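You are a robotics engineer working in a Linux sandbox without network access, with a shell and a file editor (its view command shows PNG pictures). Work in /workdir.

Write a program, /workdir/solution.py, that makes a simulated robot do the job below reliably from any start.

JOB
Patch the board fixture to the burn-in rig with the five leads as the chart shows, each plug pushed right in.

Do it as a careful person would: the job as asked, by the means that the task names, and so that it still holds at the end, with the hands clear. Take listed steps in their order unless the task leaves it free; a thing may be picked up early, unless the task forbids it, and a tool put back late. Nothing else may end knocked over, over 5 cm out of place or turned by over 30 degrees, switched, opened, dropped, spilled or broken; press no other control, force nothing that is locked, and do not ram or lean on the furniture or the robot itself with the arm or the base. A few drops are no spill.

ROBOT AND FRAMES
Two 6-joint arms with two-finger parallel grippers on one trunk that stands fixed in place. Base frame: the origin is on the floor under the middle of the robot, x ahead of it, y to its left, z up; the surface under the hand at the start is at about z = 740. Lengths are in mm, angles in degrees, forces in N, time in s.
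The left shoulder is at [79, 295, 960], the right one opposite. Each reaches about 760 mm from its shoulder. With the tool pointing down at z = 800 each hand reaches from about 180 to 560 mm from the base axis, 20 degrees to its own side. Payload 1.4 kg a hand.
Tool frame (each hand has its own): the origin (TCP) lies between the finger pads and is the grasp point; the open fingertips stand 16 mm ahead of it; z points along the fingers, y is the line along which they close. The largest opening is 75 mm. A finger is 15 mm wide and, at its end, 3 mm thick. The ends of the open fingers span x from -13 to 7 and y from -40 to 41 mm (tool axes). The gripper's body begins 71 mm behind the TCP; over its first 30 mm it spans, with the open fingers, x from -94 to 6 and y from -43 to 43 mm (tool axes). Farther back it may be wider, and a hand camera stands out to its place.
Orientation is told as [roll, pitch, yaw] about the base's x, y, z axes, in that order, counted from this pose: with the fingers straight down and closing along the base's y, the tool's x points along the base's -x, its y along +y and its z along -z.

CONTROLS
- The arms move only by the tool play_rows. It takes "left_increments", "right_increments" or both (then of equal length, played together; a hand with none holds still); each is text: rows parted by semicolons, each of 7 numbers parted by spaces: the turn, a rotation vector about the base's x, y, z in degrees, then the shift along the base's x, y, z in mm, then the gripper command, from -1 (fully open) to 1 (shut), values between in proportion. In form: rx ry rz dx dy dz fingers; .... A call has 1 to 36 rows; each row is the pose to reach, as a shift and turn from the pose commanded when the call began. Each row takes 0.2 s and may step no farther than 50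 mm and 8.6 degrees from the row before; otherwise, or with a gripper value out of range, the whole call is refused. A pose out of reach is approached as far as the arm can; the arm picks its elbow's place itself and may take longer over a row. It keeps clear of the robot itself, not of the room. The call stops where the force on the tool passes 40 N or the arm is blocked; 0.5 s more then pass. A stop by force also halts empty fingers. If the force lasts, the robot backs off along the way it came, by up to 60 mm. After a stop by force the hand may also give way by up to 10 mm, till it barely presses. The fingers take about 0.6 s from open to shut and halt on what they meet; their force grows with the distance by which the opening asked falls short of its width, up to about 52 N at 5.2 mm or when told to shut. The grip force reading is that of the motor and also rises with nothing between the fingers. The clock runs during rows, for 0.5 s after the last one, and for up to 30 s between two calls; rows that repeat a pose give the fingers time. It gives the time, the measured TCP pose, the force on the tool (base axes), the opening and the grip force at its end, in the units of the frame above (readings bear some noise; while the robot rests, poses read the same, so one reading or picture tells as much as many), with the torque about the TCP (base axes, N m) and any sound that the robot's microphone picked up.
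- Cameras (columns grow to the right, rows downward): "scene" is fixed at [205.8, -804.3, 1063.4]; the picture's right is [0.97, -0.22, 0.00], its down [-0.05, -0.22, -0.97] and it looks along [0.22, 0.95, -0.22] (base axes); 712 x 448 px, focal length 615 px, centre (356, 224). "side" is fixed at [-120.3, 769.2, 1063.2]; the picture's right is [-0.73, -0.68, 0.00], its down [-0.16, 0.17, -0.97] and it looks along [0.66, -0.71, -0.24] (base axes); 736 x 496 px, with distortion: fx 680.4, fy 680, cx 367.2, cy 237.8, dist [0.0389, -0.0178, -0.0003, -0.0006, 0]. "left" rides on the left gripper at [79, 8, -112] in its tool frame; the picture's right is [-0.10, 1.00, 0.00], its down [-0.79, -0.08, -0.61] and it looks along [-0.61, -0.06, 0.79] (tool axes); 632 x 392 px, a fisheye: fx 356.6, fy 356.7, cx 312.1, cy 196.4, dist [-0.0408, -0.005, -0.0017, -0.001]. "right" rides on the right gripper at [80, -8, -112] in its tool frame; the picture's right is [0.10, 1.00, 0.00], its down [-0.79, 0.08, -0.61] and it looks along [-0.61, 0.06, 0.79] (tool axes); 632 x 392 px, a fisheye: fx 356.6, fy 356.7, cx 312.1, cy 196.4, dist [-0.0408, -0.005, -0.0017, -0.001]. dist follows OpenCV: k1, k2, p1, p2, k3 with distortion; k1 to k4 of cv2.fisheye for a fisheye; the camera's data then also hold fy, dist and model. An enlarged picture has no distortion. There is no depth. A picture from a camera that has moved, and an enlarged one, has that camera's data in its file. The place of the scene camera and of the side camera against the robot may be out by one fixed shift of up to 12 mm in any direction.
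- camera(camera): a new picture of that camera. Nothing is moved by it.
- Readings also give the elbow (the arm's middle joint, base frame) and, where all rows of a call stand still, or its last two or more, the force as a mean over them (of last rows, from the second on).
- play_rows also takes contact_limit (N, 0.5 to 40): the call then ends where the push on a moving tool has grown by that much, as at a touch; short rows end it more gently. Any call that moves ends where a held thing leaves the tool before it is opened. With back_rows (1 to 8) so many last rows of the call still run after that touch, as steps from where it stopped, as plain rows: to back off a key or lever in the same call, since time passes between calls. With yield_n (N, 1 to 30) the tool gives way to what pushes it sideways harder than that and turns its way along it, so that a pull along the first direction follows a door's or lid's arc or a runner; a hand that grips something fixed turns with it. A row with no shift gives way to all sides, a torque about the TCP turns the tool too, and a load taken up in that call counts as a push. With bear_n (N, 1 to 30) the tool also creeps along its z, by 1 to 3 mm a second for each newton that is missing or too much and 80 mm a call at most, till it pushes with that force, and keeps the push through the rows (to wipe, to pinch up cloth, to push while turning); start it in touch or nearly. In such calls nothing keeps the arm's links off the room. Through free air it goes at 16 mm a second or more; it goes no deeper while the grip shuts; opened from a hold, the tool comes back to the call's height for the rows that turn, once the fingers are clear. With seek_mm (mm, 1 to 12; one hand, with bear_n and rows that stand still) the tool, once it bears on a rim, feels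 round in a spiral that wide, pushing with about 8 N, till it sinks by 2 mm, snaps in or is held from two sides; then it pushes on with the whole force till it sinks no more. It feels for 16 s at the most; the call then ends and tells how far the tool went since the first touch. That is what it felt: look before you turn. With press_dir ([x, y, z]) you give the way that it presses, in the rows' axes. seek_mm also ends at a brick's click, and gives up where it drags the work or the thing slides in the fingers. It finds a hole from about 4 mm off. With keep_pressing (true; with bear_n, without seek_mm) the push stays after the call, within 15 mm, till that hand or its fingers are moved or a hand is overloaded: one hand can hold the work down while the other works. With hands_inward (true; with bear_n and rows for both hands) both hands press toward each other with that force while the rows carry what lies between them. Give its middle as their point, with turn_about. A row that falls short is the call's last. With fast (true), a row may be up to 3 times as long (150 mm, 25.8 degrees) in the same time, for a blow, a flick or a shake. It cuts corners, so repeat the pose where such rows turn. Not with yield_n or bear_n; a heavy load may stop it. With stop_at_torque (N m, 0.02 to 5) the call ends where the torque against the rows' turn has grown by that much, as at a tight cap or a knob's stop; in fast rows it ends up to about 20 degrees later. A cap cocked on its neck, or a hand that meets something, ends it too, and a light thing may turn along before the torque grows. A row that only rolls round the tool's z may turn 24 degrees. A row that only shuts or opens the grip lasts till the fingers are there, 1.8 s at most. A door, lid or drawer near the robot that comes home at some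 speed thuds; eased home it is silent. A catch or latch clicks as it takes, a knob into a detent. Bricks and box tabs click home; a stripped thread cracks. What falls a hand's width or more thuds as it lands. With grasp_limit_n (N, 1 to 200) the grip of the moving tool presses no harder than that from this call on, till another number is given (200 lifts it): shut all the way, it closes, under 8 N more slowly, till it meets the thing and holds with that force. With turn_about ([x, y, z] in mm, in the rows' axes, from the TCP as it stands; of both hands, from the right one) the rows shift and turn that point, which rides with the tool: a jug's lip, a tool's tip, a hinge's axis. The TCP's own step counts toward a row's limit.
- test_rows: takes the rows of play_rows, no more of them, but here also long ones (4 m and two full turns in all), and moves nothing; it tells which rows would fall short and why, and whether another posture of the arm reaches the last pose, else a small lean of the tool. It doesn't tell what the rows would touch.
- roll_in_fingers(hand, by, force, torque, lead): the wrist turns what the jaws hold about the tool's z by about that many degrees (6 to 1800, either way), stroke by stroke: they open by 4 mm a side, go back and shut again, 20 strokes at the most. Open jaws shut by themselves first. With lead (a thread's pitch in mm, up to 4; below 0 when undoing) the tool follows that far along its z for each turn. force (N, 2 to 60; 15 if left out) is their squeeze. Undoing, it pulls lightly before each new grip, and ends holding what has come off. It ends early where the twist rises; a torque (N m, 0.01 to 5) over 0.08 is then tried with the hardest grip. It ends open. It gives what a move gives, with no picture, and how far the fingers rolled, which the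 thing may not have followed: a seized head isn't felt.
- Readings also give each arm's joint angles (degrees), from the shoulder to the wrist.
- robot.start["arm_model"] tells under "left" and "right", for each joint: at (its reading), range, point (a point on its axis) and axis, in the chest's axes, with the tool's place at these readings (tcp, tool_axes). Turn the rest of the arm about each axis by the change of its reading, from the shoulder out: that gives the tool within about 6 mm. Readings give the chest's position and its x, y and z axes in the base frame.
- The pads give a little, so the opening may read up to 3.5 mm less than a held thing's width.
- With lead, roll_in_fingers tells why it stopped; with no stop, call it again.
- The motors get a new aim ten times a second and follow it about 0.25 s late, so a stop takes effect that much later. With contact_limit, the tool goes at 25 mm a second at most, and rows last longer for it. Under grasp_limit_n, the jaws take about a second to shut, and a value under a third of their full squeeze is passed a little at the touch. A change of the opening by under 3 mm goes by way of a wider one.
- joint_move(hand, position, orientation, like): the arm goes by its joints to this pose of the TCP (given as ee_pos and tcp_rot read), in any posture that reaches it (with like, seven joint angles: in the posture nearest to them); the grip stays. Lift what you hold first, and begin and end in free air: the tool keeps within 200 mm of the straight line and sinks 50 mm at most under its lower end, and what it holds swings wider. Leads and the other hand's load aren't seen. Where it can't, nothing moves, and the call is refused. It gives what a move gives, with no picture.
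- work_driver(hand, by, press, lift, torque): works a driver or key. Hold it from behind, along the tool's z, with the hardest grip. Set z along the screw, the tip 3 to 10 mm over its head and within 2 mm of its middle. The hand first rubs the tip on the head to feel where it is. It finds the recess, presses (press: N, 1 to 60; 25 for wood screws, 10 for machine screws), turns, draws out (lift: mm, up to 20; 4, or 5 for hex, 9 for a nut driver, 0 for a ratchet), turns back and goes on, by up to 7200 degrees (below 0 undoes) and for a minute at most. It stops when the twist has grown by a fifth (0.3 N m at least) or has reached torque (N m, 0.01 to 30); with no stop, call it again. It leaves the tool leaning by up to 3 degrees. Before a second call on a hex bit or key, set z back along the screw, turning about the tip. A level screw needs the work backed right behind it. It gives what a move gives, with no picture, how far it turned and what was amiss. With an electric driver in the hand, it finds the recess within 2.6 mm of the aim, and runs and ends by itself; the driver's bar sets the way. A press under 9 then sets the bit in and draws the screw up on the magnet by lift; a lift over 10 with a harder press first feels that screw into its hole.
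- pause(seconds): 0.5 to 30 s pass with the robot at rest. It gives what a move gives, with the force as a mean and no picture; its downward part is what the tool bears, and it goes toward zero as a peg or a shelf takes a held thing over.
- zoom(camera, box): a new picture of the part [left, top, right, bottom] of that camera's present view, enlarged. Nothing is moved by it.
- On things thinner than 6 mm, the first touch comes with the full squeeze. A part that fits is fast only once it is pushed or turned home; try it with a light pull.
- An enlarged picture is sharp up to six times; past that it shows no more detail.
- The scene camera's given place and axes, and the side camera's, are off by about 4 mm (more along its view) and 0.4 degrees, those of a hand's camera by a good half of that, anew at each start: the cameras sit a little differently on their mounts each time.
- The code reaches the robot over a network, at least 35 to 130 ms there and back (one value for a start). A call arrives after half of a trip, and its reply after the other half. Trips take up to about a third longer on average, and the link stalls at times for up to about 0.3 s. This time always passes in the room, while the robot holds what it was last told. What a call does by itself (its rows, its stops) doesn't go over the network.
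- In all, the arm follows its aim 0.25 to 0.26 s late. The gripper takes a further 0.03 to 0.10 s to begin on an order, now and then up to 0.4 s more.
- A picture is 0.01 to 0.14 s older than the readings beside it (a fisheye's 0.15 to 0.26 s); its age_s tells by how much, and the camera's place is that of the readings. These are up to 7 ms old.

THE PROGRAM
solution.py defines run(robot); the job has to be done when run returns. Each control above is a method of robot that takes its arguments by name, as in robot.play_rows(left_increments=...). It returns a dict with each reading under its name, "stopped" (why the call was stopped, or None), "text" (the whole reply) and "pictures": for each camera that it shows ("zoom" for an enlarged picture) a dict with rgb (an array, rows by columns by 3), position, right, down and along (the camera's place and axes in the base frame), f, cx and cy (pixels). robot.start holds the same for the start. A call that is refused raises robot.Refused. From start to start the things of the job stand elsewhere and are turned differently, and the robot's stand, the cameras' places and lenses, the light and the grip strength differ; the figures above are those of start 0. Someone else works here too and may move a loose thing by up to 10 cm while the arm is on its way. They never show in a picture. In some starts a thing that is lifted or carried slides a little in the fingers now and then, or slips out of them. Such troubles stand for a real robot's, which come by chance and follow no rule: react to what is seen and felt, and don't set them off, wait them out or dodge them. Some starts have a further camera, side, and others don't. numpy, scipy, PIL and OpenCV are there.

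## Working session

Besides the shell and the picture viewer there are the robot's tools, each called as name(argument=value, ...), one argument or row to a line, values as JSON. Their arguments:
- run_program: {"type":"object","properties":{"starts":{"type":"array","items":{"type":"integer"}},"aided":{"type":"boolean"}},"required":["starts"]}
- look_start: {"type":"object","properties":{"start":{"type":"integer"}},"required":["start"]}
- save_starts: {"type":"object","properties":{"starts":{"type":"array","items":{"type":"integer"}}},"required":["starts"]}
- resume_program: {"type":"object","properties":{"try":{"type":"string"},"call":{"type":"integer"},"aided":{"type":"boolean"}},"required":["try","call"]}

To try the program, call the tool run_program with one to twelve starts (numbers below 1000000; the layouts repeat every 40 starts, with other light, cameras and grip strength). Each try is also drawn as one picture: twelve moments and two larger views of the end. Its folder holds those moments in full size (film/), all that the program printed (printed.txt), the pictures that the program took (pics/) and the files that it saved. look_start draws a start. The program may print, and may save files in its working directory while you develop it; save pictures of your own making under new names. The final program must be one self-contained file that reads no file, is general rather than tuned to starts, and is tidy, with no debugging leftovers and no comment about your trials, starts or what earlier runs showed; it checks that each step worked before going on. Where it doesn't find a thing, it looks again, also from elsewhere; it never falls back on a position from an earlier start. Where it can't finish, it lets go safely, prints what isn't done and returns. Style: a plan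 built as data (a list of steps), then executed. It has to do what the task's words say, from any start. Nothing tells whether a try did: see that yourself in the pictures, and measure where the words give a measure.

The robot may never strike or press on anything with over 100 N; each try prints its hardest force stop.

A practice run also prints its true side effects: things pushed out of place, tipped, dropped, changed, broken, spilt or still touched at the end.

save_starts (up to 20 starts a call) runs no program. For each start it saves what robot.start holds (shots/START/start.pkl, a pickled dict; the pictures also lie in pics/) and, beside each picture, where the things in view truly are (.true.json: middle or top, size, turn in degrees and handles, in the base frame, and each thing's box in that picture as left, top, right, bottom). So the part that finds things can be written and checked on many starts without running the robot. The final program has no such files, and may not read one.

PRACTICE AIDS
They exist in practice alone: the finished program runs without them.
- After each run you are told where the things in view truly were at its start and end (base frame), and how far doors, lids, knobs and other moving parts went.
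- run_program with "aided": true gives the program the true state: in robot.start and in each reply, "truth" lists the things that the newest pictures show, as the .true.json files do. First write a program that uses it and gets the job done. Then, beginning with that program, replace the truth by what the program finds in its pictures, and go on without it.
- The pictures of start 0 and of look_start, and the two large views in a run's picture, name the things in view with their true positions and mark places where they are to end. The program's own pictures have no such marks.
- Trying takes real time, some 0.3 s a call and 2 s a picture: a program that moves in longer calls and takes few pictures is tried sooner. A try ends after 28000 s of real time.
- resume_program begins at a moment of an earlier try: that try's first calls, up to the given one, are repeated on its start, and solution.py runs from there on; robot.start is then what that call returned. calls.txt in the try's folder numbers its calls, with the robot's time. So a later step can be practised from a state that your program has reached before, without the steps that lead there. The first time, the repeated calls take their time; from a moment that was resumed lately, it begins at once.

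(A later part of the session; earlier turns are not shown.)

```bash
cd /workdir; cat src/i_job.py src/j_run.py
```

```text
# ---------------------------------------------------------------- the steps of the job

# Views, for the left hand: yaw, dip, distance, the target's pixels aside and above, and roll.
PANEL_VIEWS = ((0, 58, 390, 140, 55, -70), (10, 56, 310, -120, 45, 55), (30, 48, 400, 0, 100, 0),
               (0, 58, 310, 120, 45, -65), (5, 50, 330, 0, 95, 0), (-25, 50, 320, 0, 95, -20),
               (45, 48, 320, -110, 95, 0), (15, 38, 320, 110, 95, 0))
CHART_VIEWS = ((-15, 30, 500, 140, 75, -30), (-30, 20, 500, -170, 15, 30))
# Places of the left hand from which it searches the table: x, y, z, yaw and slant.
SEARCH_PLACES = ((380, 150, 1000, 90, -20), (400, 250, 1000, 90, -20), (260, 200, 1000, 0, 0),
                 (380, 400, 1000, -90, -20), (400, 100, 990, -90, -10), (520, 400, 970, -90, -20))
# Ways to take a lying plug, with their costs: the pin's angle to the fingers and the hand's lean to the side.
GRIPS = {(angle, lean): cost + (lean / 14) ** 2 for lean in range(-24, 25, 8)
         for angle, cost in ((SLANT, 0), (75, 2), (90, 2.2), (105, 2.6), (-90, 3), (-70, 3.4), (-110, 3.4))}
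# Where a plug may be laid anew: x, y and its heading.
SPOTS = list(itertools.product(range(260, 461, 40), range(-400, 401, 50), range(45, 316, 15)))
TAUT = 345.0    # from the bend of the cable at one plug to the middle of the other
HANGING_SEARCHES = ((range(-8, 9, 4), (0,)), (range(-52, 53, 4), (-54, -38, -20, 0, 20, 38, 54)))
# Points of the gripper's body, of the wrist and of the camera, in the tool.
HAND_POINTS = np.array([[x, y, -71] for x in (6, -44, -94) for y in (-43, 0, 43)]
                       + [[x, y, -190] for x in (0, -88) for y in (-40, 40)]
                       + [[x, y, z] for x in (65, 92) for y in (-20, 20) for z in (-100, -125)]
                       + [[x, y, -20] for x in (6, -32) for y in (-24, 24)])


class Lead:
    """A line of the chart and how far the work on it has got."""

    def __init__(self, colour, rig_socket, fixture_socket):
        self.colour, self.sockets = colour, {"rig": rig_socket, "fixture": fixture_socket}
        self.seated = set()

    def open_ends(self):
        return [end for end in self.sockets if end not in self.seated]


class Job:
    """The steps. Each one does what is still missing of it, so any can be repeated after a trouble."""

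    def __init__(self, robot):
        self.body = Body(robot)
        self.bench, self.arms = Bench(self.body), self.body.arms
        self.panels = {"rig": self.bench.rig, "fixture": self.bench.fixture}
        self.leads, self.hands = [], {}
        self.views = []     # the wide views of the table since the last search began
        self.missed = []    # the tool's poses at the grasps that have failed since the last good one
        # For each hand, a lying plug and a grip that it is known to reach.
        self.places = {arm: (lying([400, arm.side * 320, TABLE + Plug.HALF], -90 * arm.side), (SLANT, 0))
                       for arm in self.arms}

    def holders(self):
        return [arm for arm in self.arms if arm.plug]

    @staticmethod
    def parked(*arms):
        return {arm: Pose([230, arm.side * 370, 1030], slanted(0, 30)) for arm in arms}

    def park(self, *arms):
        self.body.travel(self.parked(*arms))

    def visit(self, arm, pose):
        """Takes the hand to a pose for a look, if it is within reach."""
        within = arm.room(pose) > 3
        if within:
            self.body.travel({arm: pose})
        return within

    # ---- getting to know the bench

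    def survey(self):
        """Find the sockets"""
        body, bench = self.body, self.bench
        if self.hands:
            return
        for arm in self.arms:
            arm.opening = WIDE_OPEN
        self.park(*self.arms)
        for arm in self.arms:
            set_mount(arm, body.look(arm))
            arm.opening = 0
        for arm in self.arms * 2:
            if bench.count(arm) < 5:
                for yaw, *view in PANEL_VIEWS:
                    area = bench.corners(10 if bench.count(arm) > 1 else 30) if bench.fixture.pose else None
                    middle = np.array([490, 15, FIXTURE_TOP]) if area is None else area.mean(0)
                    if self.visit(arm, viewpoint(arm, middle, heading(middle - arm.points[0]) + arm.side * yaw, *view)):
                        bench.sight(arm, body.look(arm, area))
                self.park(arm)
        if min(map(bench.count, self.arms)) < 2:
            raise Trouble("the fixture and the rig were not found")
        self.hands = dict(zip(self.panels, sorted(self.arms, key=lambda a: -a.side * bench.fixture.pose.p[1])))

    def read(self):
        """Read the chart"""
        fixture = self.bench.fixture.pose
        if self.leads:
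            return
        for shift, arm in itertools.product((0, 80, -80), self.arms):
            middle = fixture.out([CHART_FOOT + 80, shift, 85])
            for yaw, *view in CHART_VIEWS:
                if self.visit(arm, viewpoint(arm, middle, heading(fixture.R[:, 0]) + arm.side * yaw, *view)):
                    reading = read_chart(self.body.look(arm), *self.bench.panels)
                    if reading:
                        lines, self.bench.chart = reading
                        # The hand at the rig works toward itself, so that no plug stands under it.
                        lines.sort(key=lambda line: self.hands["rig"].side * line[1])
                        self.leads = [Lead(*line) for line in lines]
                        return self.park(arm)
            self.park(arm)
        raise Trouble("the chart could not be read")

    # ---- picking a lead up

    def sight_lying(self, arm, plug, colour, reach, ends=(0,)):
        """A close look at a lying plug: its pose and how clear it is, or None if none of that colour is there."""
        view, fits = self.body.look(arm, plug.out(np.outer([-30 - reach, 30 + reach], UP))), []
        for dips, rolls in (((0,), (0,)), ((-26, -13, 0, 13, 26), (0, 30, 60))):
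            poses = [view.pose.inverse() @ Pose(plug.p, rot((end + turn) * UP) @ plug.R @ rot([dip, 0, 0]) @ rot(roll * UP))
                     for end, turn, dip, roll in itertools.product(ends, range(-9, 10, 3), dips, rolls)]
            poses = [Pose(pose.p + depth * unit(pose.p), pose.R) for pose in poses for depth in (0, -reach, reach)]
            pose, share, score = best_fit(view, poses, reach, (5, 5, 5, 1, 3, 1 + max(rolls) / 10))
            pin = view.pose.R @ pose.R[:, 2] * [1, 1, len(dips) > 1 or abs(plug.R[2, 2]) > 0.01]
            found = Pose(view.pose.out(pose.p), plug_axes(pin, UP))
            if share > 0.4 and share + score > 1 and plug_colour(view, view.pose.inverse() @ found) == colour:
                fits.append((found, share + score - 0.1 * (len(dips) > 1)))
                if share + score > 1.25:
                    break
        return max(fits, key=lambda fit: fit[1], default=None)

    def plugs_in_sight(self, arm, colour, near=None):
        self.views.append(self.body.look(arm))
        guesses = plug_guesses(self.views[-1], colour, self.bench, near)[:5]
        plugs = (self.sight_lying(arm, lying(guess.p, heading(guess.R[:, 2])), colour, 14, (0, 180)) for guess in guesses)
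        return list(itertools.islice(filter(None, plugs), 2))

    def search(self, colour):
        """Looks from one place after another till a plug of this colour is seen that can be taken."""
        self.views = []
        for (x, y, z, yaw, slant), arm in itertools.product(SEARCH_PLACES, self.arms):
            arm.opening = 0
            self.body.travel({arm: Pose([x, arm.side * y, z], slanted(arm.side * yaw, slant)),
                              **self.parked(self.body.other(arm))})
            choice = self.choose_grasp(self.plugs_in_sight(arm, colour), self.arms)
            if choice:
                if choice[0] is not arm:
                    self.park(arm)
                return choice
        raise Trouble(f"no {colour} plug was found within reach")

    def choose_grasp(self, plugs, arms):
        """The handiest way to take one of the plugs, as (arm, plug, grip); None if there is none."""
        options = []
        for arm, (plug, clearness), (grip, cost) in itertools.product(arms, plugs, GRIPS.items()):
            tool, room = self.over(plug, grip, 0), self.room_at(arm, plug, grip)
            cost += 8 * max(1.3 - clearness, 0) + sum(1.5 * (norm(tool.p - miss.p) < 25) + (tool.distance(miss) < 60)
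                                                      for miss in self.missed)
            if room > 6:
                options.append((cost - min(room, 18) / 12 - arm.side * plug.p[1] / 2000, len(options), arm, plug, grip))
        return min(options)[2:] if options else None

    def room_at(self, arm, plug, grip):
        """The room that the joints have left at a grasp; 0 if the hand would touch the boxes or the chart."""
        tool, bench = self.over(plug, grip, 0), self.bench
        points = tool.out(HAND_POINTS) + (max(bench.height(plug.p) + Plug.HALF, plug.p[2] - 6) - plug.p[2]) * UP
        if (points[:, 2] - bench.height(points, 12)).min() < 8 or bench.in_chart(points, 24).any():
            return 0
        return min(arm.room(tool), arm.room(self.over(plug, grip, 45)))

    @staticmethod
    def over(plug, grip, height):
        """The tool's pose this high over the grasp of a lying plug, such that the fingers don't hide the plug."""
        (angle, lean), pin = grip, plug.R[:, 2]
        up = rot(lean * pin) @ UP
        back = min(0.9 * height, 55) if 0 < angle < 80 and height > 30 else 0
        return grasp(plug, np.sign(angle) * np.cross(pin, up), angle).moved(height * up - back * pin)

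    def hover(self, arm, plug, grip):
        """Takes the hand high over a grasp, keeping the plug in view where the wrist cannot turn so far."""
        tool = self.over(plug, grip, 120)
        seen = tool.into(plug.p)
        for _ in range(4):
            axes = arm.true_tool(arm.roughly(tool) + arm.droop).R
            tool = Pose(plug.p - axes @ seen, axes)
        self.body.travel({arm: tool.moved(max(940 - tool.p[2], 0) * UP)}, {arm: tool})

    def pick(self, colour):
        """Finds a plug of this colour, grips it and lifts it a little. Gives the arm."""
        body, (arm, plug, grip) = self.body, self.search(colour)
        arm.opening = 0
        try:
            for _ in range(3):
                self.hover(arm, plug, grip)
                before = self.over(plug, grip, 0)
                choice = self.choose_grasp(self.plugs_in_sight(arm, colour, plug.p), [arm])
                if not choice:
                    raise Trouble(f"the {colour} plug is no longer there")
                _, plug, grip = choice
                if before.distance(self.over(plug, grip, 0)) < 100:
                    break
            arm.opening = 30
            body.travel({arm: self.over(plug, grip, 75)})
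            plug = self.descend(arm, plug, grip, colour)
            body.creep(arm, self.over(plug, grip, 0))
            self.close_on(arm, arm.pose.inverse() @ plug)
        except Trouble:
            self.missed.append(self.over(plug, grip, 0))
            raise
        self.missed, self.places[arm] = [], (plug, grip)
        body.move(arm, self.over(plug, grip, 30), step=12)
        return arm

    def handier_place(self, arm, plug, grip):
        """A bare spot to which the hand can tow its plug pin first, and where a hand can take it with the right grip."""
        bench, height = self.bench, plug.p[2] + TABLE - self.bench.height(plug.p)
        places = [lying([x, y, height], yaw) for x, y, yaw in SPOTS]
        costs = 25 * clutter(self.views, np.array([place.p for place in places]))
        costs += [norm(unrot(place.R @ plug.R.T)) / 40 + norm(place.out(-50 * UP) - plug.p) / 80 for place in places]
        for place in (places[k] for k in np.argsort(costs) if costs[k] < 11):
            way = [plug.toward(place, share).out(np.outer([-30, 30], UP)) for share in (0.7, 0.85, 1)]
            sprung = [Pose(place.p, rot(turn * UP) @ place.R) for turn in (0, -18, 18)]
            if (bench.height(np.vstack(way), 25).max() == TABLE
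                    and any(all(self.room_at(taker, pose, (SLANT, 0)) > 8 for pose in sprung) for taker in self.arms)
                    and all(self.room_at(arm, plug.toward(place, share), grip) > 4 for share in (1, 0.7, 0.35))):
                return place
        return None

    def lay_handier(self, arm):
        """Lays a plug that could only be gripped askew so that it can be gripped well, if there is a way."""
        plug, grip = self.places[arm]
        place = self.handier_place(arm, plug, grip)
        if place:
            self.body.move(arm, self.over(place, grip, 30), self.over(place, grip, 4), step=12)
            self.release(arm)

    def descend(self, arm, plug, grip, colour):
        """Brings the fingers just over a lying plug, following it if it is shifted meanwhile. Gives its pose."""
        for _ in range(3):
            self.body.move(arm, self.over(plug, grip, 45), step=15, settle=True)
            sight = self.sight_lying(arm, plug, colour, 22)
            if not sight:
                raise Trouble(f"the {colour} plug is no longer there")
            plug = sight[0]
            self.body.move(arm, self.over(plug, grip, 20), step=8, settle=True)
            sight = self.sight_lying(arm, plug, colour, 7)
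            if sight:
                return sight[0]
        return plug

    def close_on(self, arm, plug):
        """Grips the plug that lies at about this pose in the tool, and sees how it is held."""
        self.body.fingers(arm, 0)
        if not NARROWEST_HOLD < arm.width < 17:
            self.body.fingers(arm, 30)
            raise Trouble("the fingers missed the plug")
        view = self.body.look(arm, (arm.pose @ plug).out(np.outer([-38, 38], UP)))
        fits = (find_in_hand(arm, view, plug, reach) for reach in (6, 14))
        arm.plug = next((pose for pose, share, score in fits if share + score > 0.95), Pose(plug.p * [1, 0, 1], plug.R))

    def take_standing(self, arm, plug, looks, parts=None):
        """Closes in on a free plug from its x side, with a look before each move, and grips it."""
        for back, above, reach in looks:
            self.body.move(arm, self.before(plug, back, above), step=15, settle=True)
            found, eye = self.sight_standing(arm, plug, reach, [((-4, 0, 4), (0,))], parts)
            plug = Pose(found.p, plug_axes(seen_axis(plug.R[:, 2], [(found, eye)]), plug.R[:, 1]))
        self.close_on(arm, arm.pose.inverse() @ plug)

    @staticmethod
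    def before(plug, back, above):
        return plug @ Pose([back, 0, -above]) @ held_pose(SLANT).inverse()

    def sight_standing(self, arm, plug, reach, searches, parts=None):
        """A close look at a free plug: its pose, and the place of the camera.

        The searches, as turns in the picture and out of it, are tried till one gives a clear match.
        """
        view = self.body.look(arm, plug.out(np.outer([-32 - reach, 32 + reach], UP)))
< truncated lines 276-279 >
...6) * ray,
                          rot(turn * ray) @ rot(dip * aside) @ guess.R @ rot([0, 0, roll]))
                     for turn, dip, depth, roll in itertools.product(turns, dips, (-1, 0, 1), (0, 30, 60))]
            fits.append(best_fit(view, poses, reach, (5, 5, 5, 2, 2, 10), parts))
            pose, share, score = max(fits, key=lambda fit: fit[1] + fit[2])
            if share + score > 1.4:
                break
        if share + score < 0.95 + reach / 150:
            raise Trouble("the plug is not where it should be")
        return view.pose @ pose, view.pose.p

    def fetch(self, lead):
        """Pick up the {} lead"""
        if not lead.seated:
            for last in (False, False, True):
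                if not self.holders():
                    arm = self.pick(lead.colour)
                    if not (last or holds_well(arm)):
                        self.lay_handier(arm)
                    if arm.plug:
                        self.body.travel({arm: arm.aimed.moved(100 * UP)})
        elif not all(holds_well(self.hands[end]) for end in lead.open_ends()):
            self.unplug(lead, *lead.seated)

    def unplug(self, lead, end):
        """Draws the one seated plug out again, so that the other one can be taken anew."""
        for other in self.holders():
            self.body.move(other, self.waiting(lead, 60))
        arm = self.regrip(lead, end)
        joints = arm.reach(arm.pose.moved(8 * UP), arm.joints)
        self.body.play({arm: [arm.pushing(joints, arm.plug.p, force * UP) for force in range(16)]}, pressing=True)
        lead.seated.clear()
        self.body.move(arm, arm.pose.moved(70 * UP), step=15)

    def regrip(self, lead, end):
        """Takes hold of a plug that stands in its socket."""
        arm, yaw = self.hands[end], self.approach_yaw(lead, end)
        plug = Pose(self.panels[end].socket(lead.sockets[end]) + Plug.FRONT * UP, plug_axes(-UP, level(yaw + 90)))
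        arm.opening = 26
        self.body.travel({arm: grasp(plug, level(yaw + 90)).moved(150 * UP - 70 * level(yaw))})
        self.take_standing(arm, plug, ((50, 35, 10), (25, 12, 6), (0, 0, 4)), Plug.ABOVE_PANEL)
        return arm

    # ---- getting both plugs into the hands

    @staticmethod
    def hanging_pose(arm):
        """The tool's pose for letting the lead hang in front of the other hand."""
        axes = slanted(-115 * arm.side, -20)
        axes = rot(-65 * arm.side * axes @ held_pose(SLANT).R[:, 2]) @ axes
        bow = axes @ (held_pose(SLANT).R[:, 2] - arm.plug.R[:, 2]) * 55
        return Pose([350 - bow[0] / 2, arm.side * 110, 1200 - bow[2] / 2], axes)

    @staticmethod
    def hanging_end(tool, plug):
        """Where the free plug comes to hang."""
        return (tool @ plug).out(-60 * UP) + [15, 0, -317]

    def carrying(self, middle=0.0):
        return {arm: upright(held_pose(SLANT), np.array([370, middle + arm.side * 85, 1000]), -30 * arm.side)
                for arm in self.arms}

    def share(self, lead):
        """Take the plugs of the {} lead in both hands"""
        for _ in range(4):
            if lead.seated or all(map(holds_well, self.arms)):
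                return
            top = max(self.holders(), key=holds_well)
            self.hang(top)
            self.take_hanging(top)
        raise Trouble("the plugs could not be taken properly")

    @staticmethod
    def facing(point, yaw):
        """The tool's pose for a look at a hanging plug."""
        return Pose(point - 125 * level(yaw) + 60 * UP, slanted(yaw, SLANT))

    def stretching(self, top):
        """Poses at which the other hand holds its plug in line with the cable, slack and taut, and near plumb."""
        low, options = self.body.other(top), []
        angle, root = held_angle(low), (self.hanging_pose(top) @ top.plug).out(-35 * UP)
        for yaw, more in itertools.product(range(60, 111, 10), (5, 15, 25)):
            across = level(yaw * top.side + 90)
            axes = plug_axes(rot((max(abs(angle) - 60, 0) + more) * across) @ -UP, across)
            poses = [grasp(Pose(root + length * axes[:, 2], axes), np.sign(angle) * across, angle)
                     for length in (TAUT - 55, TAUT)]
            options.append((min(20, *map(low.room, poses)) - more / 4 - yaw / 100, poses))
        return max(options, key=lambda option: option[0])[1]

    def hang(self, top):
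        """Lets the lead hang from this hand alone. A bend stays in the cable, so it is drawn straight first."""
        body, low, hang = self.body, self.body.other(top), self.hanging_pose(top)
        ready = self.facing(self.hanging_end(hang, top.plug), 95 * top.side).moved([-30, -top.side * 70, 30])
        if low.plug:
            slack, taut = self.stretching(top)
            body.together(self.carrying())
            body.travel({top: hang, low: slack})
            body.move(low, taut, step=8)
            body.fingers(low, 50)
            body.travel({low: taut.moved(-70 * taut.R[:, 2])}, {low: ready.moved([0, -top.side * 60, 40])})
        else:
            # The free plug trails along in front of the fixture and comes down from above the seated leads.
            aside = np.clip(top.side * top.pose.p[1] - 60, 0, 150)
            if top.pose.p[2] < 1030:
                body.travel({top: Pose([310 + aside / 2, top.side * (110 + 1.3 * aside), 1030], slanted(0, 10))})
            body.travel({top: hang.moved([aside / 5, top.side * max(aside, 100), 50]), low: ready})
            body.move(top, hang, step=15)

    def take_hanging(self, top):
        """Takes the free plug; if it hangs aslant toward the hand, the lead is turned first."""
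        low, middle, turned = self.body.other(top), self.hanging_end(top.pose, top.plug), 0
        poses = {turn: swung(top.aimed, np.r_[0, 0, 0, turn * UP], middle) for turn in range(0, -61 * top.side, -20 * top.side)}
        turns = [turn for turn in poses if turn == 0 or top.room(poses[turn]) > 6]
        for last in (False, False, True):
            middle, pin = self.find_hanging(low, middle)
            best = max(turns, key=lambda turn: self.choose_side(low, middle, rot(0.8 * (turn - turned) * UP) @ pin)[0]
                       - abs(turn - turned) / 10)
            if last or best == turned:
                break
            self.body.move(top, poses[best])
            turned = best
        worth, plug = self.choose_side(low, middle, pin)
        if worth < 0:
            raise Trouble("the plug hangs out of reach")
        if norm(unrot(self.before(plug, 0, 0).R @ low.pose.R.T)) > 30:
            self.body.travel({low: self.before(plug, 100, 50)})
        self.take_standing(low, plug, ((55, 25, 16), (25, 8, 6), (0, 0, 4)))

    def find_hanging(self, arm, middle):
        """The middle and the pin's direction of a plug that hangs about here, from two looks that agree."""
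        arm.opening, sights = 30, []
        for yaw in (95, 50, 72, 28, 105):
            self.body.travel({arm: self.facing(middle, -yaw * arm.side)})
            self.body.call("pause", seconds=1.5)
            with contextlib.suppress(Trouble):
                sights.append(self.sight_standing(arm, Pose(middle, plug_axes(-UP, level(0))), 40, HANGING_SEARCHES))
            for pair in itertools.combinations(sights, 2):
                if agree(*pair):
                    return seen_middle(pair), seen_axis(sum(plug.R[:, 2] for plug, _ in pair), pair)
        raise Trouble("the hanging plug was not found")

    def choose_side(self, arm, middle, pin):
        """How handy the best side of a hanging plug is (below 0: not at all), and the plug's pose with x toward it.

        The gripper's body has to keep off the cable, or it pushes the plug away.
        """
        cable, options = np.linspace(middle - 45 * pin, middle + 200 * UP - 15 * pin, 40), []
        for yaw in range(15, 104, 8):
            plug = Pose(middle, plug_axes(pin, level(90 - yaw * arm.side)))
            tools = self.before(plug, 0, 0), self.before(plug, 55, 25)
            outside = np.maximum(np.abs(tools[0].into(cable) - [-44, 0, -154]) - [50, 46, 83], 0)
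            gap, lowest = np.linalg.norm(outside, axis=1).min(), tools[0].out(HAND_POINTS)[:, 2].min()
            worth = min(gap - 2, 12, lowest - 815, *(3 * (arm.room(tool) - 6) for tool in tools))
            options.append((worth - abs(yaw - 55) / 20, plug))
        return max(options, key=lambda option: option[0])

    # ---- plugging in

    def approach_yaw(self, lead, end):
        """The heading of the hand at a socket: from its own side, as its reach allows."""
        arm, socket = self.hands[end], self.panels[end].socket(lead.sockets[end])
        yaws = [heading(self.bench.fixture.pose.R[:, 0]) - arm.side * turn
                for turn in ((45, 38, 30) if end == "rig" else (20, 28, 36, 45))]
        return max(yaws, key=lambda yaw: min(15, *(arm.room(upright(held_pose(SLANT), socket + z * UP, yaw))
                                                   for z in (-18, 60))))

    def waiting(self, lead, height):
        """Where the fixture's hand keeps its plug while the other hand is at the rig."""
        arm, fixture = self.hands["fixture"], self.bench.fixture.pose
        across = fixture.into(self.bench.rig.socket(lead.sockets["rig"]))[1] + arm.side * 60
        return upright(held_pose(SLANT), fixture.out([-45, across, height]), self.approach_yaw(lead, "fixture"))

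    def check_grip(self, arm):
        """Has the other hand look from the side how the plug leans in the fingers, which their own camera can't tell."""
        plug = arm.pose @ arm.plug
        with contextlib.suppress(Trouble):
            sight = self.sight_standing(self.body.other(arm), plug, 16, [(range(-20, 21, 4), (0,))], Plug.FORE)
            pin = arm.pose.R.T @ seen_axis(plug.R[:, 2], [sight])
            turn = heading(pin[::-2]) - held_angle(arm)
            if abs(turn) > 4:
                arm.plug = Pose(arm.plug.p, rot([0, turn, 0]) @ arm.plug.R)
        if not holds_well(arm):
            raise Trouble("the plug has turned in the fingers")

    def connect_rig(self, lead):
        """Plug the {} lead into the rig"""
        if "rig" not in lead.seated:
            arm, socket = self.hands["rig"], self.bench.rig.socket(lead.sockets["rig"])
            self.body.together(self.carrying((socket[1] + self.waiting(lead, 0).p[1]) / 6))
            for holder in self.arms:
                self.check_grip(holder)
            self.body.together(*({arm: upright(arm.plug, socket + height * UP, self.approach_yaw(lead, "rig")),
                                  self.hands["fixture"]: self.waiting(lead, height)} for height in (165, 48)))
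            self.seat(lead, "rig")

    def connect_fixture(self, lead):
        """Plug the {} lead into the fixture"""
        if "fixture" not in lead.seated:
            arm, panel = self.hands["fixture"], self.bench.fixture
            before = panel.socket(lead.sockets["fixture"]) + panel.pose.R @ [-45, 0, 50]
            self.body.move(arm, upright(arm.plug, before, self.approach_yaw(lead, "fixture")))
            self.seat(lead, "fixture")

    def seat(self, lead, end):
        arm = self.hands[end]
        Insertion(self.body, arm, self.panels[end], lead.sockets[end], self.approach_yaw(lead, end)).run()
        lead.seated.add(end)
        self.release(arm)

    # ---- letting go

    def release(self, arm):
        self.body.play({arm: [arm.reach(arm.pose, arm.joints)] * 3})
        self.body.fingers(arm, 26)
        self.withdraw(arm)

    def withdraw(self, arm):
        """Backs an empty hand out along its fingers and parks it, going under a raised hand and over the boxes."""
        tool = arm.aimed
        if tool.p[2] < 915:
            self.body.move(arm, tool.moved(-45 * tool.R[:, 2]), step=12)
        if self.body.other(arm).pose.p[2] > 1100 and arm.side * tool.p[1] < 200:
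            self.body.travel({arm: Pose([300, arm.side * 230, 950], slanted(-60 * arm.side, SLANT))})
        elif tool.p[2] < 860:
            self.body.travel({arm: tool.moved(-105 * tool.R[:, 2] + 60 * UP)})
        self.park(arm)

    def recover(self):
        """Brings about a state from which the steps can go on."""
        for arm in self.arms:
            with contextlib.suppress(Trouble):
                if not arm.plug:
                    self.withdraw(arm)
                elif arm.pose.p[2] < 860:
                    self.body.travel({arm: arm.aimed.moved(45 * UP)})
        self.body.find_aims()

    def put_down(self, lead):
        """Put down what is still held of the {} lead"""
        for arm in self.holders():
            if lead.seated:
                low = upright(held_pose(SLANT), self.bench.fixture.pose.out([-40, 0, 12]), -20 * arm.side)
                self.body.travel({arm: low.moved(80 * UP)}, {arm: low})
            elif len(self.holders()) == 2:
                self.body.together(self.carrying())
            else:
                plug, grip = self.places[arm]
                low, behind = self.over(plug, grip, 20), -level(heading(plug.R[:, 2]))
                stations = [low.moved(height * (UP + 0.4 * behind)) for height in (320, 200, 100, 40)]
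                self.body.travel({arm: Pose([330, arm.side * 200, 1120], slanted(0, 30))},
                                 *({arm: pose} for pose in stations if arm.room(pose) > 0))
                self.body.move(arm, low, step=12)
            self.release(arm)

    def let_go(self, lead):
        """Let go of the {} lead"""
        for arm in self.holders():
            self.release(arm)
# ---------------------------------------------------------------- the plan

def execute(job, plan):
    """Runs a plan: a list of (steps, their arguments, attempts). After a trouble the steps begin again."""
    for steps, arguments, attempts in plan:
        for _ in range(attempts):
            try:
                for step in steps:
                    step(*arguments)
                break
            except Trouble as trouble:
                print(step.__doc__.format(*(lead.colour for lead in arguments)) + ":", trouble)
                with contextlib.suppress(Trouble):
                    job.recover()


def run(robot):
    job = Job(robot)
    execute(job, [((job.survey, job.read), (), 3)])
    patch = (job.fetch, job.share, job.connect_rig, job.connect_fixture)
    stages = ((patch, 4), ((job.put_down,), 2), ((job.let_go,), 2))
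    # A lead that resists is laid down and taken up afresh, and once more after all the others.
    plan = [(steps, (lead,), attempts) for rounds in (3, 2) for lead in job.leads for steps, attempts in rounds * stages]
    execute(job, plan)
    missing = [f"the {lead.colour} lead's plug at the {end}" for lead in job.leads for end in lead.open_ends()]
    if missing or not job.leads:
        print("Not done:", ", ".join(missing) or "no lead is patched")
    else:
        print("All leads are patched as the chart shows.")
```

```bash
cd /workdir; cat src/a_geom.py src/b_arm.py
```

```text
import contextlib
import itertools

import cv2
import numpy as np
from scipy import ndimage
from scipy.optimize import least_squares
from scipy.spatial.transform import Rotation

HANDS = ("left", "right")
UP = np.array([0.0, 0.0, 1.0])
TOOL_DOWN = np.diag([-1.0, 1.0, -1.0])


class Trouble(Exception):
    """A step did not work out."""


# ---------------------------------------------------------------- geometry

def rot(vector):
    """Matrix of a rotation vector in degrees."""
    return cv2.Rodrigues(np.radians(np.asarray(vector, float)))[0]


def unrot(matrix):
    return Rotation.from_matrix(matrix).as_rotvec(degrees=True)


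def unit(vector):
    vector = np.asarray(vector, float)
    return vector / np.maximum(np.linalg.norm(vector, axis=-1, keepdims=True), 1e-9)


def norm(vector):
    return float(np.linalg.norm(vector))


def wrap(angle):
    return (angle + 180.0) % 360.0 - 180.0


def heading(vector):
    return float(np.degrees(np.arctan2(vector[1], vector[0])))


def level(yaw):
    return rot([0, 0, yaw])[:, 0]


def slanted(yaw, slant):
    """Tool axes with the fingers raised by slant from straight down toward yaw."""
    return rot([0, 0, yaw]) @ rot([0, -slant, 0]) @ TOOL_DOWN


class Pose:
    """A frame: its origin p and its axes R (as columns) in the parent frame."""

    def __init__(self, p=(0, 0, 0), R=np.eye(3)):
        self.p, self.R = np.array(p, float), np.array(R, float)

    def __matmul__(self, other):
        return Pose(self.p + self.R @ other.p, self.R @ other.R)

    def inverse(self):
        return Pose(-self.R.T @ self.p, self.R.T)

    def out(self, points):
        return np.asarray(points, float) @ self.R.T + self.p

    def into(self, points):
        return (np.asarray(points, float) - self.p) @ self.R

    def moved(self, shift, turn=(0, 0, 0)):
        return Pose(self.p + shift, rot(turn) @ self.R)

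    def toward(self, other, share):
        return self.moved(share * (other.p - self.p), share * unrot(other.R @ self.R.T))

    def distance(self, other):
        """The length of the way to another pose, a degree of turn counting as 4.5 mm."""
        return max(norm(other.p - self.p), 4.5 * norm(unrot(other.R @ self.R.T)))


class View:
    """A picture with its lens and the camera's pose."""

    def __init__(self, picture):
        axes = np.array([picture["right"], picture["down"], picture["along"]], float).T
        self.told = self.pose = Pose(picture["position"], Rotation.from_matrix(axes).as_matrix())
        self.focal = np.array([picture["f"], picture.get("fy", picture["f"])], float)
        self.centre = np.array([picture["cx"], picture["cy"]], float)
        self.dist = np.array(picture["dist"], float) if picture.get("model") == "fisheye" else None
        self.rgb = np.ascontiguousarray(picture["rgb"])
        self.size = np.array(self.rgb.shape[1::-1])
        self.clear = np.ones(self.rgb.shape[:2], np.uint8)      # 0 where the gripper is in the way

    def _bend(self, angle):
        return 1 + sum(k * angle ** (2 * i + 2) for i, k in enumerate(self.dist))

    def pixels(self, local):
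        """Pixels of points given in the camera's frame."""
        flat, depth = local[..., :2], local[..., 2:]
        if self.dist is None:
            return flat / np.maximum(depth, 1e-3) * self.focal + self.centre
        radius = np.maximum(np.linalg.norm(flat, axis=-1, keepdims=True), 1e-9)
        angle = np.minimum(np.arctan2(radius, depth), 1.5)
        return flat / radius * angle * self._bend(angle) * self.focal + self.centre

    def project(self, points):
        return self.pixels(self.pose.into(points))

    def rays(self, pixels):
        """Unit directions of pixels in the camera's frame."""
        flat = (np.asarray(pixels, float) - self.centre) / self.focal
        if self.dist is None:
            return unit(np.concatenate([flat, np.ones_like(flat[..., :1])], -1))
        angle = radius = np.linalg.norm(flat, axis=-1, keepdims=True)
        for _ in range(6):
            angle = radius / self._bend(angle)
        return np.concatenate([unit(flat) * np.sin(angle), np.cos(angle)], -1)

    def on_height(self, pixels, z):
        ray = self.rays(pixels) @ self.pose.R.T
        return self.pose.p + ray * (z - self.pose.p[2]) / np.minimum(ray[..., 2:], -1e-3)

    def inside(self, pixels, margin=2):
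        return ((pixels > margin) & (pixels < self.size - margin)).all(-1)

    def shows(self, pixels, margin=2):
        columns, rows = np.moveaxis(np.clip(pixels, 0, self.size - 1).astype(int), -1, 0)
        return self.inside(pixels, margin) & (self.clear[rows, columns] > 0)

    def smooth(self, sigma):
        return cv2.GaussianBlur(self.rgb.astype(np.float32), (0, 0), sigma)

    def flattened(self, plane, rows, columns):
        """The picture as a map of a frame's x-y plane, where it shows that, and the map's points."""
        grid = np.meshgrid(rows, columns, [0.0], indexing="ij")
        points = plane.out(np.stack(grid, -1)[:, :, 0])
        pixels = self.project(points)
        visible = self.shows(pixels) & (self.pose.into(points)[..., 2] > 20)
        return sample(self.smooth(0.5), pixels), visible, points


def sample(image, pixels):
    """Values of an image at fractional pixels."""
    pixels = np.asarray(pixels, np.float32) - 0.5
    grid = pixels.reshape(-1, pixels.shape[-2], 2)
    values = cv2.remap(image, grid, None, cv2.INTER_LINEAR, borderMode=cv2.BORDER_REPLICATE)
    return values.reshape(pixels.shape[:-1] + image.shape[2:])


# ---------------------------------------------------------------- arms

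JOINT_STIFFNESS = np.array([80.0, 80.0, 80.0, 10.0, 10.0, 10.0])   # N m per radian
SHAKE = np.array([0.45, 0.75, -0.95, 1.1, -0.85, 0.7])             # degrees lost to friction
WIDE_OPEN, NARROWEST_HOLD = 75.0, 9.3


class Arm:
    """Kinematics of one arm, its last readings and the pose it was last told."""

    REAL_JOINTS = [0, 1, 3, 4, 5, 6]
    # Errors in degrees: six joint offsets, and sag per N m of the large and the wrist joints.
    ERROR_PRIOR = np.r_[np.zeros(6), 0.1, 0.3]
    ERROR_SPREAD = np.r_[[2.5] * 6, 0.04, 0.15]

    def __init__(self, start, name):
        model = start["arm_model"][name]
        chest = Pose(start["chest position"], np.array(start["chest axes"]).T)
        self.name, self.side = name, 1 if name == "left" else -1
        self.zero = np.array(model["at"])[self.REAL_JOINTS]
        self.limits = np.array(model["range"])[self.REAL_JOINTS]
        self.points = chest.out(model["point"])[self.REAL_JOINTS]
        self.axes = unit(np.array(model["axis"])[self.REAL_JOINTS] @ chest.R.T)
        tool_axes = Rotation.from_matrix(np.array(model["tool_axes"]).T).as_matrix()
        self.home = chest @ Pose(model["tcp"], tool_axes)
        self.wrist = self.home.into(self.points[5]) * [1, 1, 0] + self.home.into(self.points[4]) * UP
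        self.limits[2, 0] += 18     # keeps the elbow from stretching out
        self.read(start)
        self.aim, self.opening = self.joints, WIDE_OPEN
        self.fisheye = View(start["pictures"][name])
        self.mount = self.told_mount = self.told.inverse() @ self.fisheye.told
        self.errors, self.droop = self.ERROR_PRIOR.copy(), np.zeros(6)
        self.plug = None    # the pose in the tool of the plug that the hand holds
        self.misses = 0     # how often it has failed to go in with this grip

    def read(self, reply):
        turn = Rotation.from_euler("xyz", reply[self.name + "_tcp_rot"], degrees=True)
        self.told = Pose(reply[self.name + "_ee_pos"], turn.as_matrix() @ TOOL_DOWN)
        self.joints = self.solve(self.told, np.array(reply[self.name + "_joint angles"])[self.REAL_JOINTS])[0]
        self.width = reply[self.name + "_width"]
        self.force = np.array(reply.get(self.name + "_mean force", reply[self.name + "_ft_force"]))

    def chain(self, joints):
        """The tool's pose, and a point and the axis of each joint."""
        R, t, points, axes = np.eye(3), np.zeros(3), [], []
        for point, axis, angle in zip(self.points, self.axes, joints - self.zero):
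            points.append(R @ point + t)
            axes.append(R @ axis)
            R = R @ rot(axis * angle)
            t = points[-1] - R @ point
        return Pose(t, R) @ self.home, np.array(points), np.array(axes)

    def tool(self, joints):
        return self.chain(joints)[0]

    def margin(self, joints):
        return min((joints - self.limits[:, 0]).min(), (self.limits[:, 1] - joints).min())

    def solve(self, pose, joints=None):
        """Joint angles for a pose and the room left to the nearest limit (below 0: no reach)."""
        if joints is None:
            yaw = heading(pose.out(self.wrist) - self.points[0])
            pitch, swing, roll = Rotation.from_matrix(rot([0, 0, -yaw]) @ pose.R @ TOOL_DOWN).as_euler("YXZ", True)
            joints = [-self.side * yaw, 20, 100, wrap(pitch + 60), 90 + self.side * swing, self.side * roll]
        joints = np.array(joints, float)
        for _ in range(40):
            tool, points, axes = self.chain(joints)
            miss = np.r_[pose.p - tool.p, 200 * np.radians(unrot(pose.R @ tool.R.T))]
            if norm(miss) < 0.03:
                return joints, self.margin(joints)
            jac = np.c_[np.cross(axes, tool.p - points), 200 * axes].T
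            step = np.degrees(np.linalg.solve(jac.T @ jac + 30 * np.eye(6), jac.T @ miss))
            joints += step * min(1, 25 / max(np.abs(step).max(), 1e-9))
        return joints, -norm(miss)

    def weight_torques(self, joints):
        """Rough torques of the links' weight, in two columns: large joints and wrist joints."""
        tool, points, axes = self.chain(joints)
        loads = ((1, 14, points[1:3].mean(0)), (2, 10, points[2:4].mean(0)), (4, 7, points[4]),
                 (5, 9, tool.out([-44, 0, -110])))
        torques = np.zeros(6)
        for last, weight, centre in loads:
            torques[:last + 1] -= weight * np.cross(axes, centre - points)[:last + 1, 2] / 1000
        return torques[:, None] * np.repeat(np.eye(2), 3, 0)

    def bend(self, joints):
        """How far the joints truly stand from their readings."""
        return self.errors[:6] + self.weight_torques(joints) @ self.errors[6:]

    def true_tool(self, joints):
        return self.tool(joints + self.bend(joints))

    def room(self, pose):
        """How many degrees the joints have left to their limits with the tool truly at this pose."""
        joints, room = self.solve(pose)
        return room if room < -5 else self.margin(joints - self.bend(joints))

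    def reach(self, pose, near):
        """The aim at which the tool truly rests at this pose."""
        joints, room = self.solve(pose, near)
        aim = joints - self.bend(joints) - self.droop
        if room < -5 or self.margin(aim) < 0:
            raise Trouble(f"the {self.name} hand cannot reach {pose.p.round()}")
        return aim

    def roughly(self, pose):
        """An aim for a pose in free air, drawn in and turned as far as the joints need to be at ease."""
        inward = unit((self.points[0] - pose.p) * [1, 1, 0])
        for distance in range(0, 240, 12):
            joints = self.solve(pose.moved(distance * inward))[0]
            aim = joints - self.bend(joints) - self.droop
            if aim[2] > self.limits[2, 0] + 12:
                return np.clip(aim, self.limits[:, 0] + 6, self.limits[:, 1] - 6)
        raise Trouble(f"the {self.name} hand cannot reach {pose.p.round()}")

    @property
    def pose(self):
        return self.true_tool(self.joints)

    @property
    def aimed(self):
        return self.true_tool(self.aim + self.droop)

    def gripper(self):
        """Corners, in the tool, of convex pieces that cover the fingers and the gripper's body."""
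        tip = np.array([[6, 0, 17], [6, 4, 17], [-13, 0, 17], [6, 10, -14], [-30, 0, -14]])
        root = np.array([[6, 0, -14], [6, 10, -14], [-30, 0, -14], [6, 32, -71], [-94, 0, -71]])
        body = np.array([[x, y, z] for x in (8, -94) for y in (-46, 46) for z in (-66, -80)])
        return [(part + [0, self.width / 2, 0]) * [1, s, 1] for part in (tip, root) for s in (1, -1)] + [body]

    def pushing(self, joints, point, force):
        """The aim at which the soft joints make a point of the tool exert a force."""
        tool, points, axes = self.chain(joints)
        torques = np.cross(axes, tool.out(point) - points) @ force / 1000
        return joints + np.degrees(torques / JOINT_STIFFNESS)


class Body:
    """Moves the arms along joint paths and takes pictures."""

    def __init__(self, robot):
        self.robot, self.heard = robot, ""
        self.arms = [Arm(robot.start, name) for name in HANDS]

    def other(self, arm):
        return self.arms[arm is self.arms[0]]

    def _rows(self, before, after):
        """Splits a step of both arms' joints till it fits into rows."""
        for arm, a, b in zip(self.arms, before, after):
            start, end = arm.tool(a), arm.tool(b)
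            if norm(end.p - start.p) > 47 or norm(unrot(end.R @ start.R.T)) > 8 or norm(b - a) > 12:
                middle = (before + after) / 2
                return self._rows(before, middle) + self._rows(middle, after)
        return [after]

    def play(self, paths, pressing=False):
        """Plays joint paths {arm: [joints, ...]} together; an arm that is pressing may end up blocked."""
        count = max(len(path) for path in paths.values())
        full = [[arm.aim] + list(paths.get(arm, [])) for arm in self.arms]
        steps = np.array([path + path[-1:] * (count + 1 - len(path)) for path in full]).swapaxes(0, 1)
        rows = [row for a, b in zip(steps, steps[1:]) for row in self._rows(a, b)]
        for first in range(0, len(rows), 36):
            texts = {}
            for i, arm in enumerate(self.arms):
                if arm in paths:
                    base, lines = arm.tool(arm.aim), []
                    for row in rows[first:first + 36]:
                        arm.aim, tool = row[i], arm.tool(row[i])
                        numbers = (*unrot(tool.R @ base.R.T), *(tool.p - base.p), 1 - 2 * arm.opening / WIDE_OPEN)
                        lines.append(" ".join(f"{n:.3f}" for n in numbers))
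                    texts[arm.name + "_increments"] = ";".join(lines)
            reply = self.call("play_rows", **texts)
            stopped = reply["stopped"] or next((key for key in reply if "out of reach" in key), None)
            for arm in self.arms:
                if stopped:
                    arm.aim = arm.joints
                if arm.plug and arm.width < NARROWEST_HOLD:
                    arm.plug, stopped = None, f"the {arm.name} hand lost its plug"
            if stopped and pressing and "blocked" in stopped:
                return
            if stopped:
                raise Trouble(stopped)

    def call(self, control, **arguments):
        reply = getattr(self.robot, control)(**arguments)
        for arm in self.arms:
            arm.read(reply)
        self.heard += str(reply.get("heard", ""))
        return reply

    @staticmethod
    def settling(joints, size=1.0):
        """A dying shake that works the joints' friction off."""
        return Body.shaken([joints] * 10, size * np.linspace(1.3, 0.7, 10)) + [joints, joints]

    @staticmethod
    def shaken(path, sizes):
        swings = np.array(path) + np.outer(sizes * (-1) ** np.arange(len(path)), SHAKE)
        return list(np.repeat(swings, 2, 0))

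    @staticmethod
    def line(arm, *poses, step=30.0):
        """The joint path along straight lines from the present aim through the poses."""
        start, joints, path = arm.aimed, arm.aim, []
        for pose in poses:
            count = int(start.distance(pose) / step) + 1
            for k in range(count):
                joints = arm.reach(start.toward(pose, (k + 1) / count), joints)
                path.append(joints)
            start = pose
        return path

    def move(self, arm, *poses, step=30.0, settle=False):
        path = self.line(arm, *poses, step=step)
        self.play({arm: path + (self.settling(path[-1]) if settle else path[-1:])})
        if settle:
            arm.droop += 0.45 * (np.clip(arm.joints - arm.aim, -0.8, 0.8) - arm.droop)

    def find_aims(self):
        """Learns anew which poses the resting arms have been told, as a call that fell short leaves that unsure."""
        self.play({arm: self.settling(arm.aim) for arm in self.arms})
        for arm in self.arms:
            arm.aim = arm.joints - arm.droop

    def creep(self, arm, pose):
        """Goes a short way slowly, shaking the friction off all along."""
        path = self.line(arm, pose, step=3)
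        self.play({arm: self.shaken(path, 0.9) + self.settling(path[-1], 0.85)[8:]})

    def travel(self, *stations):
        """Takes the hands through free air by their joints, to each station {arm: pose} in turn."""
        paths = {arm: [arm.aim] for station in stations for arm in station}
        for station in stations + ({}, {}):
            for arm, path in paths.items():
                path.append(arm.roughly(station[arm]) if arm in station else path[-1])
        self.play({arm: path[1:] for arm, path in paths.items()})

    def together(self, *stations, step=30.0):
        """Takes both hands along straight lines to each station {arm: pose} in turn."""
        paths, starts = {arm: [arm.aim] for arm in self.arms}, {arm: arm.aimed for arm in self.arms}
        for goals in stations:
            count = int(max(starts[arm].distance(goals[arm]) for arm in goals) / step) + 1
            for k, arm in itertools.product(range(count), self.arms):
                paths[arm].append(arm.reach(starts[arm].toward(goals[arm], (k + 1) / count), paths[arm][-1]))
            starts = goals
        self.play({arm: path[1:] + path[-1:] for arm, path in paths.items()})

    def fingers(self, arm, opening):
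        arm.opening, arm.plug, arm.misses = opening, None, 0
        self.play({arm: [arm.aim] * 5})

    def picture(self, name, box=None):
        if box is None:
            return self.robot.camera(camera=name)["pictures"][name]
        return self.robot.zoom(camera=name, box=box)["pictures"]["zoom"]

    def look(self, arm, points=None):
        """A picture of the hand's camera, enlarged round these points if there are any."""
        box, frame = None, arm.fisheye.size
        if points is not None:
            pixels = np.clip(arm.fisheye.pixels((arm.pose @ arm.mount).into(points)), 0, frame)
            half = max(np.ptp(pixels, axis=0).max() / 2, 40)
            if half < 165:
                middle = np.clip((pixels.max(0) + pixels.min(0)) / 2, half, frame - half)
                box = [int(edge) for edge in (*(middle - half), *(middle + half))]
        view = View(self.picture(arm.name, box))
        arm.joints = arm.solve(view.told @ arm.told_mount.inverse(), arm.joints)[0]
        view.pose = arm.pose @ arm.mount
        for part in arm.gripper():
            corners = view.pixels(arm.mount.into(part)).astype(np.int32)
            cv2.fillConvexPoly(view.clear, cv2.convexHull(corners), 0)
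        return view
```

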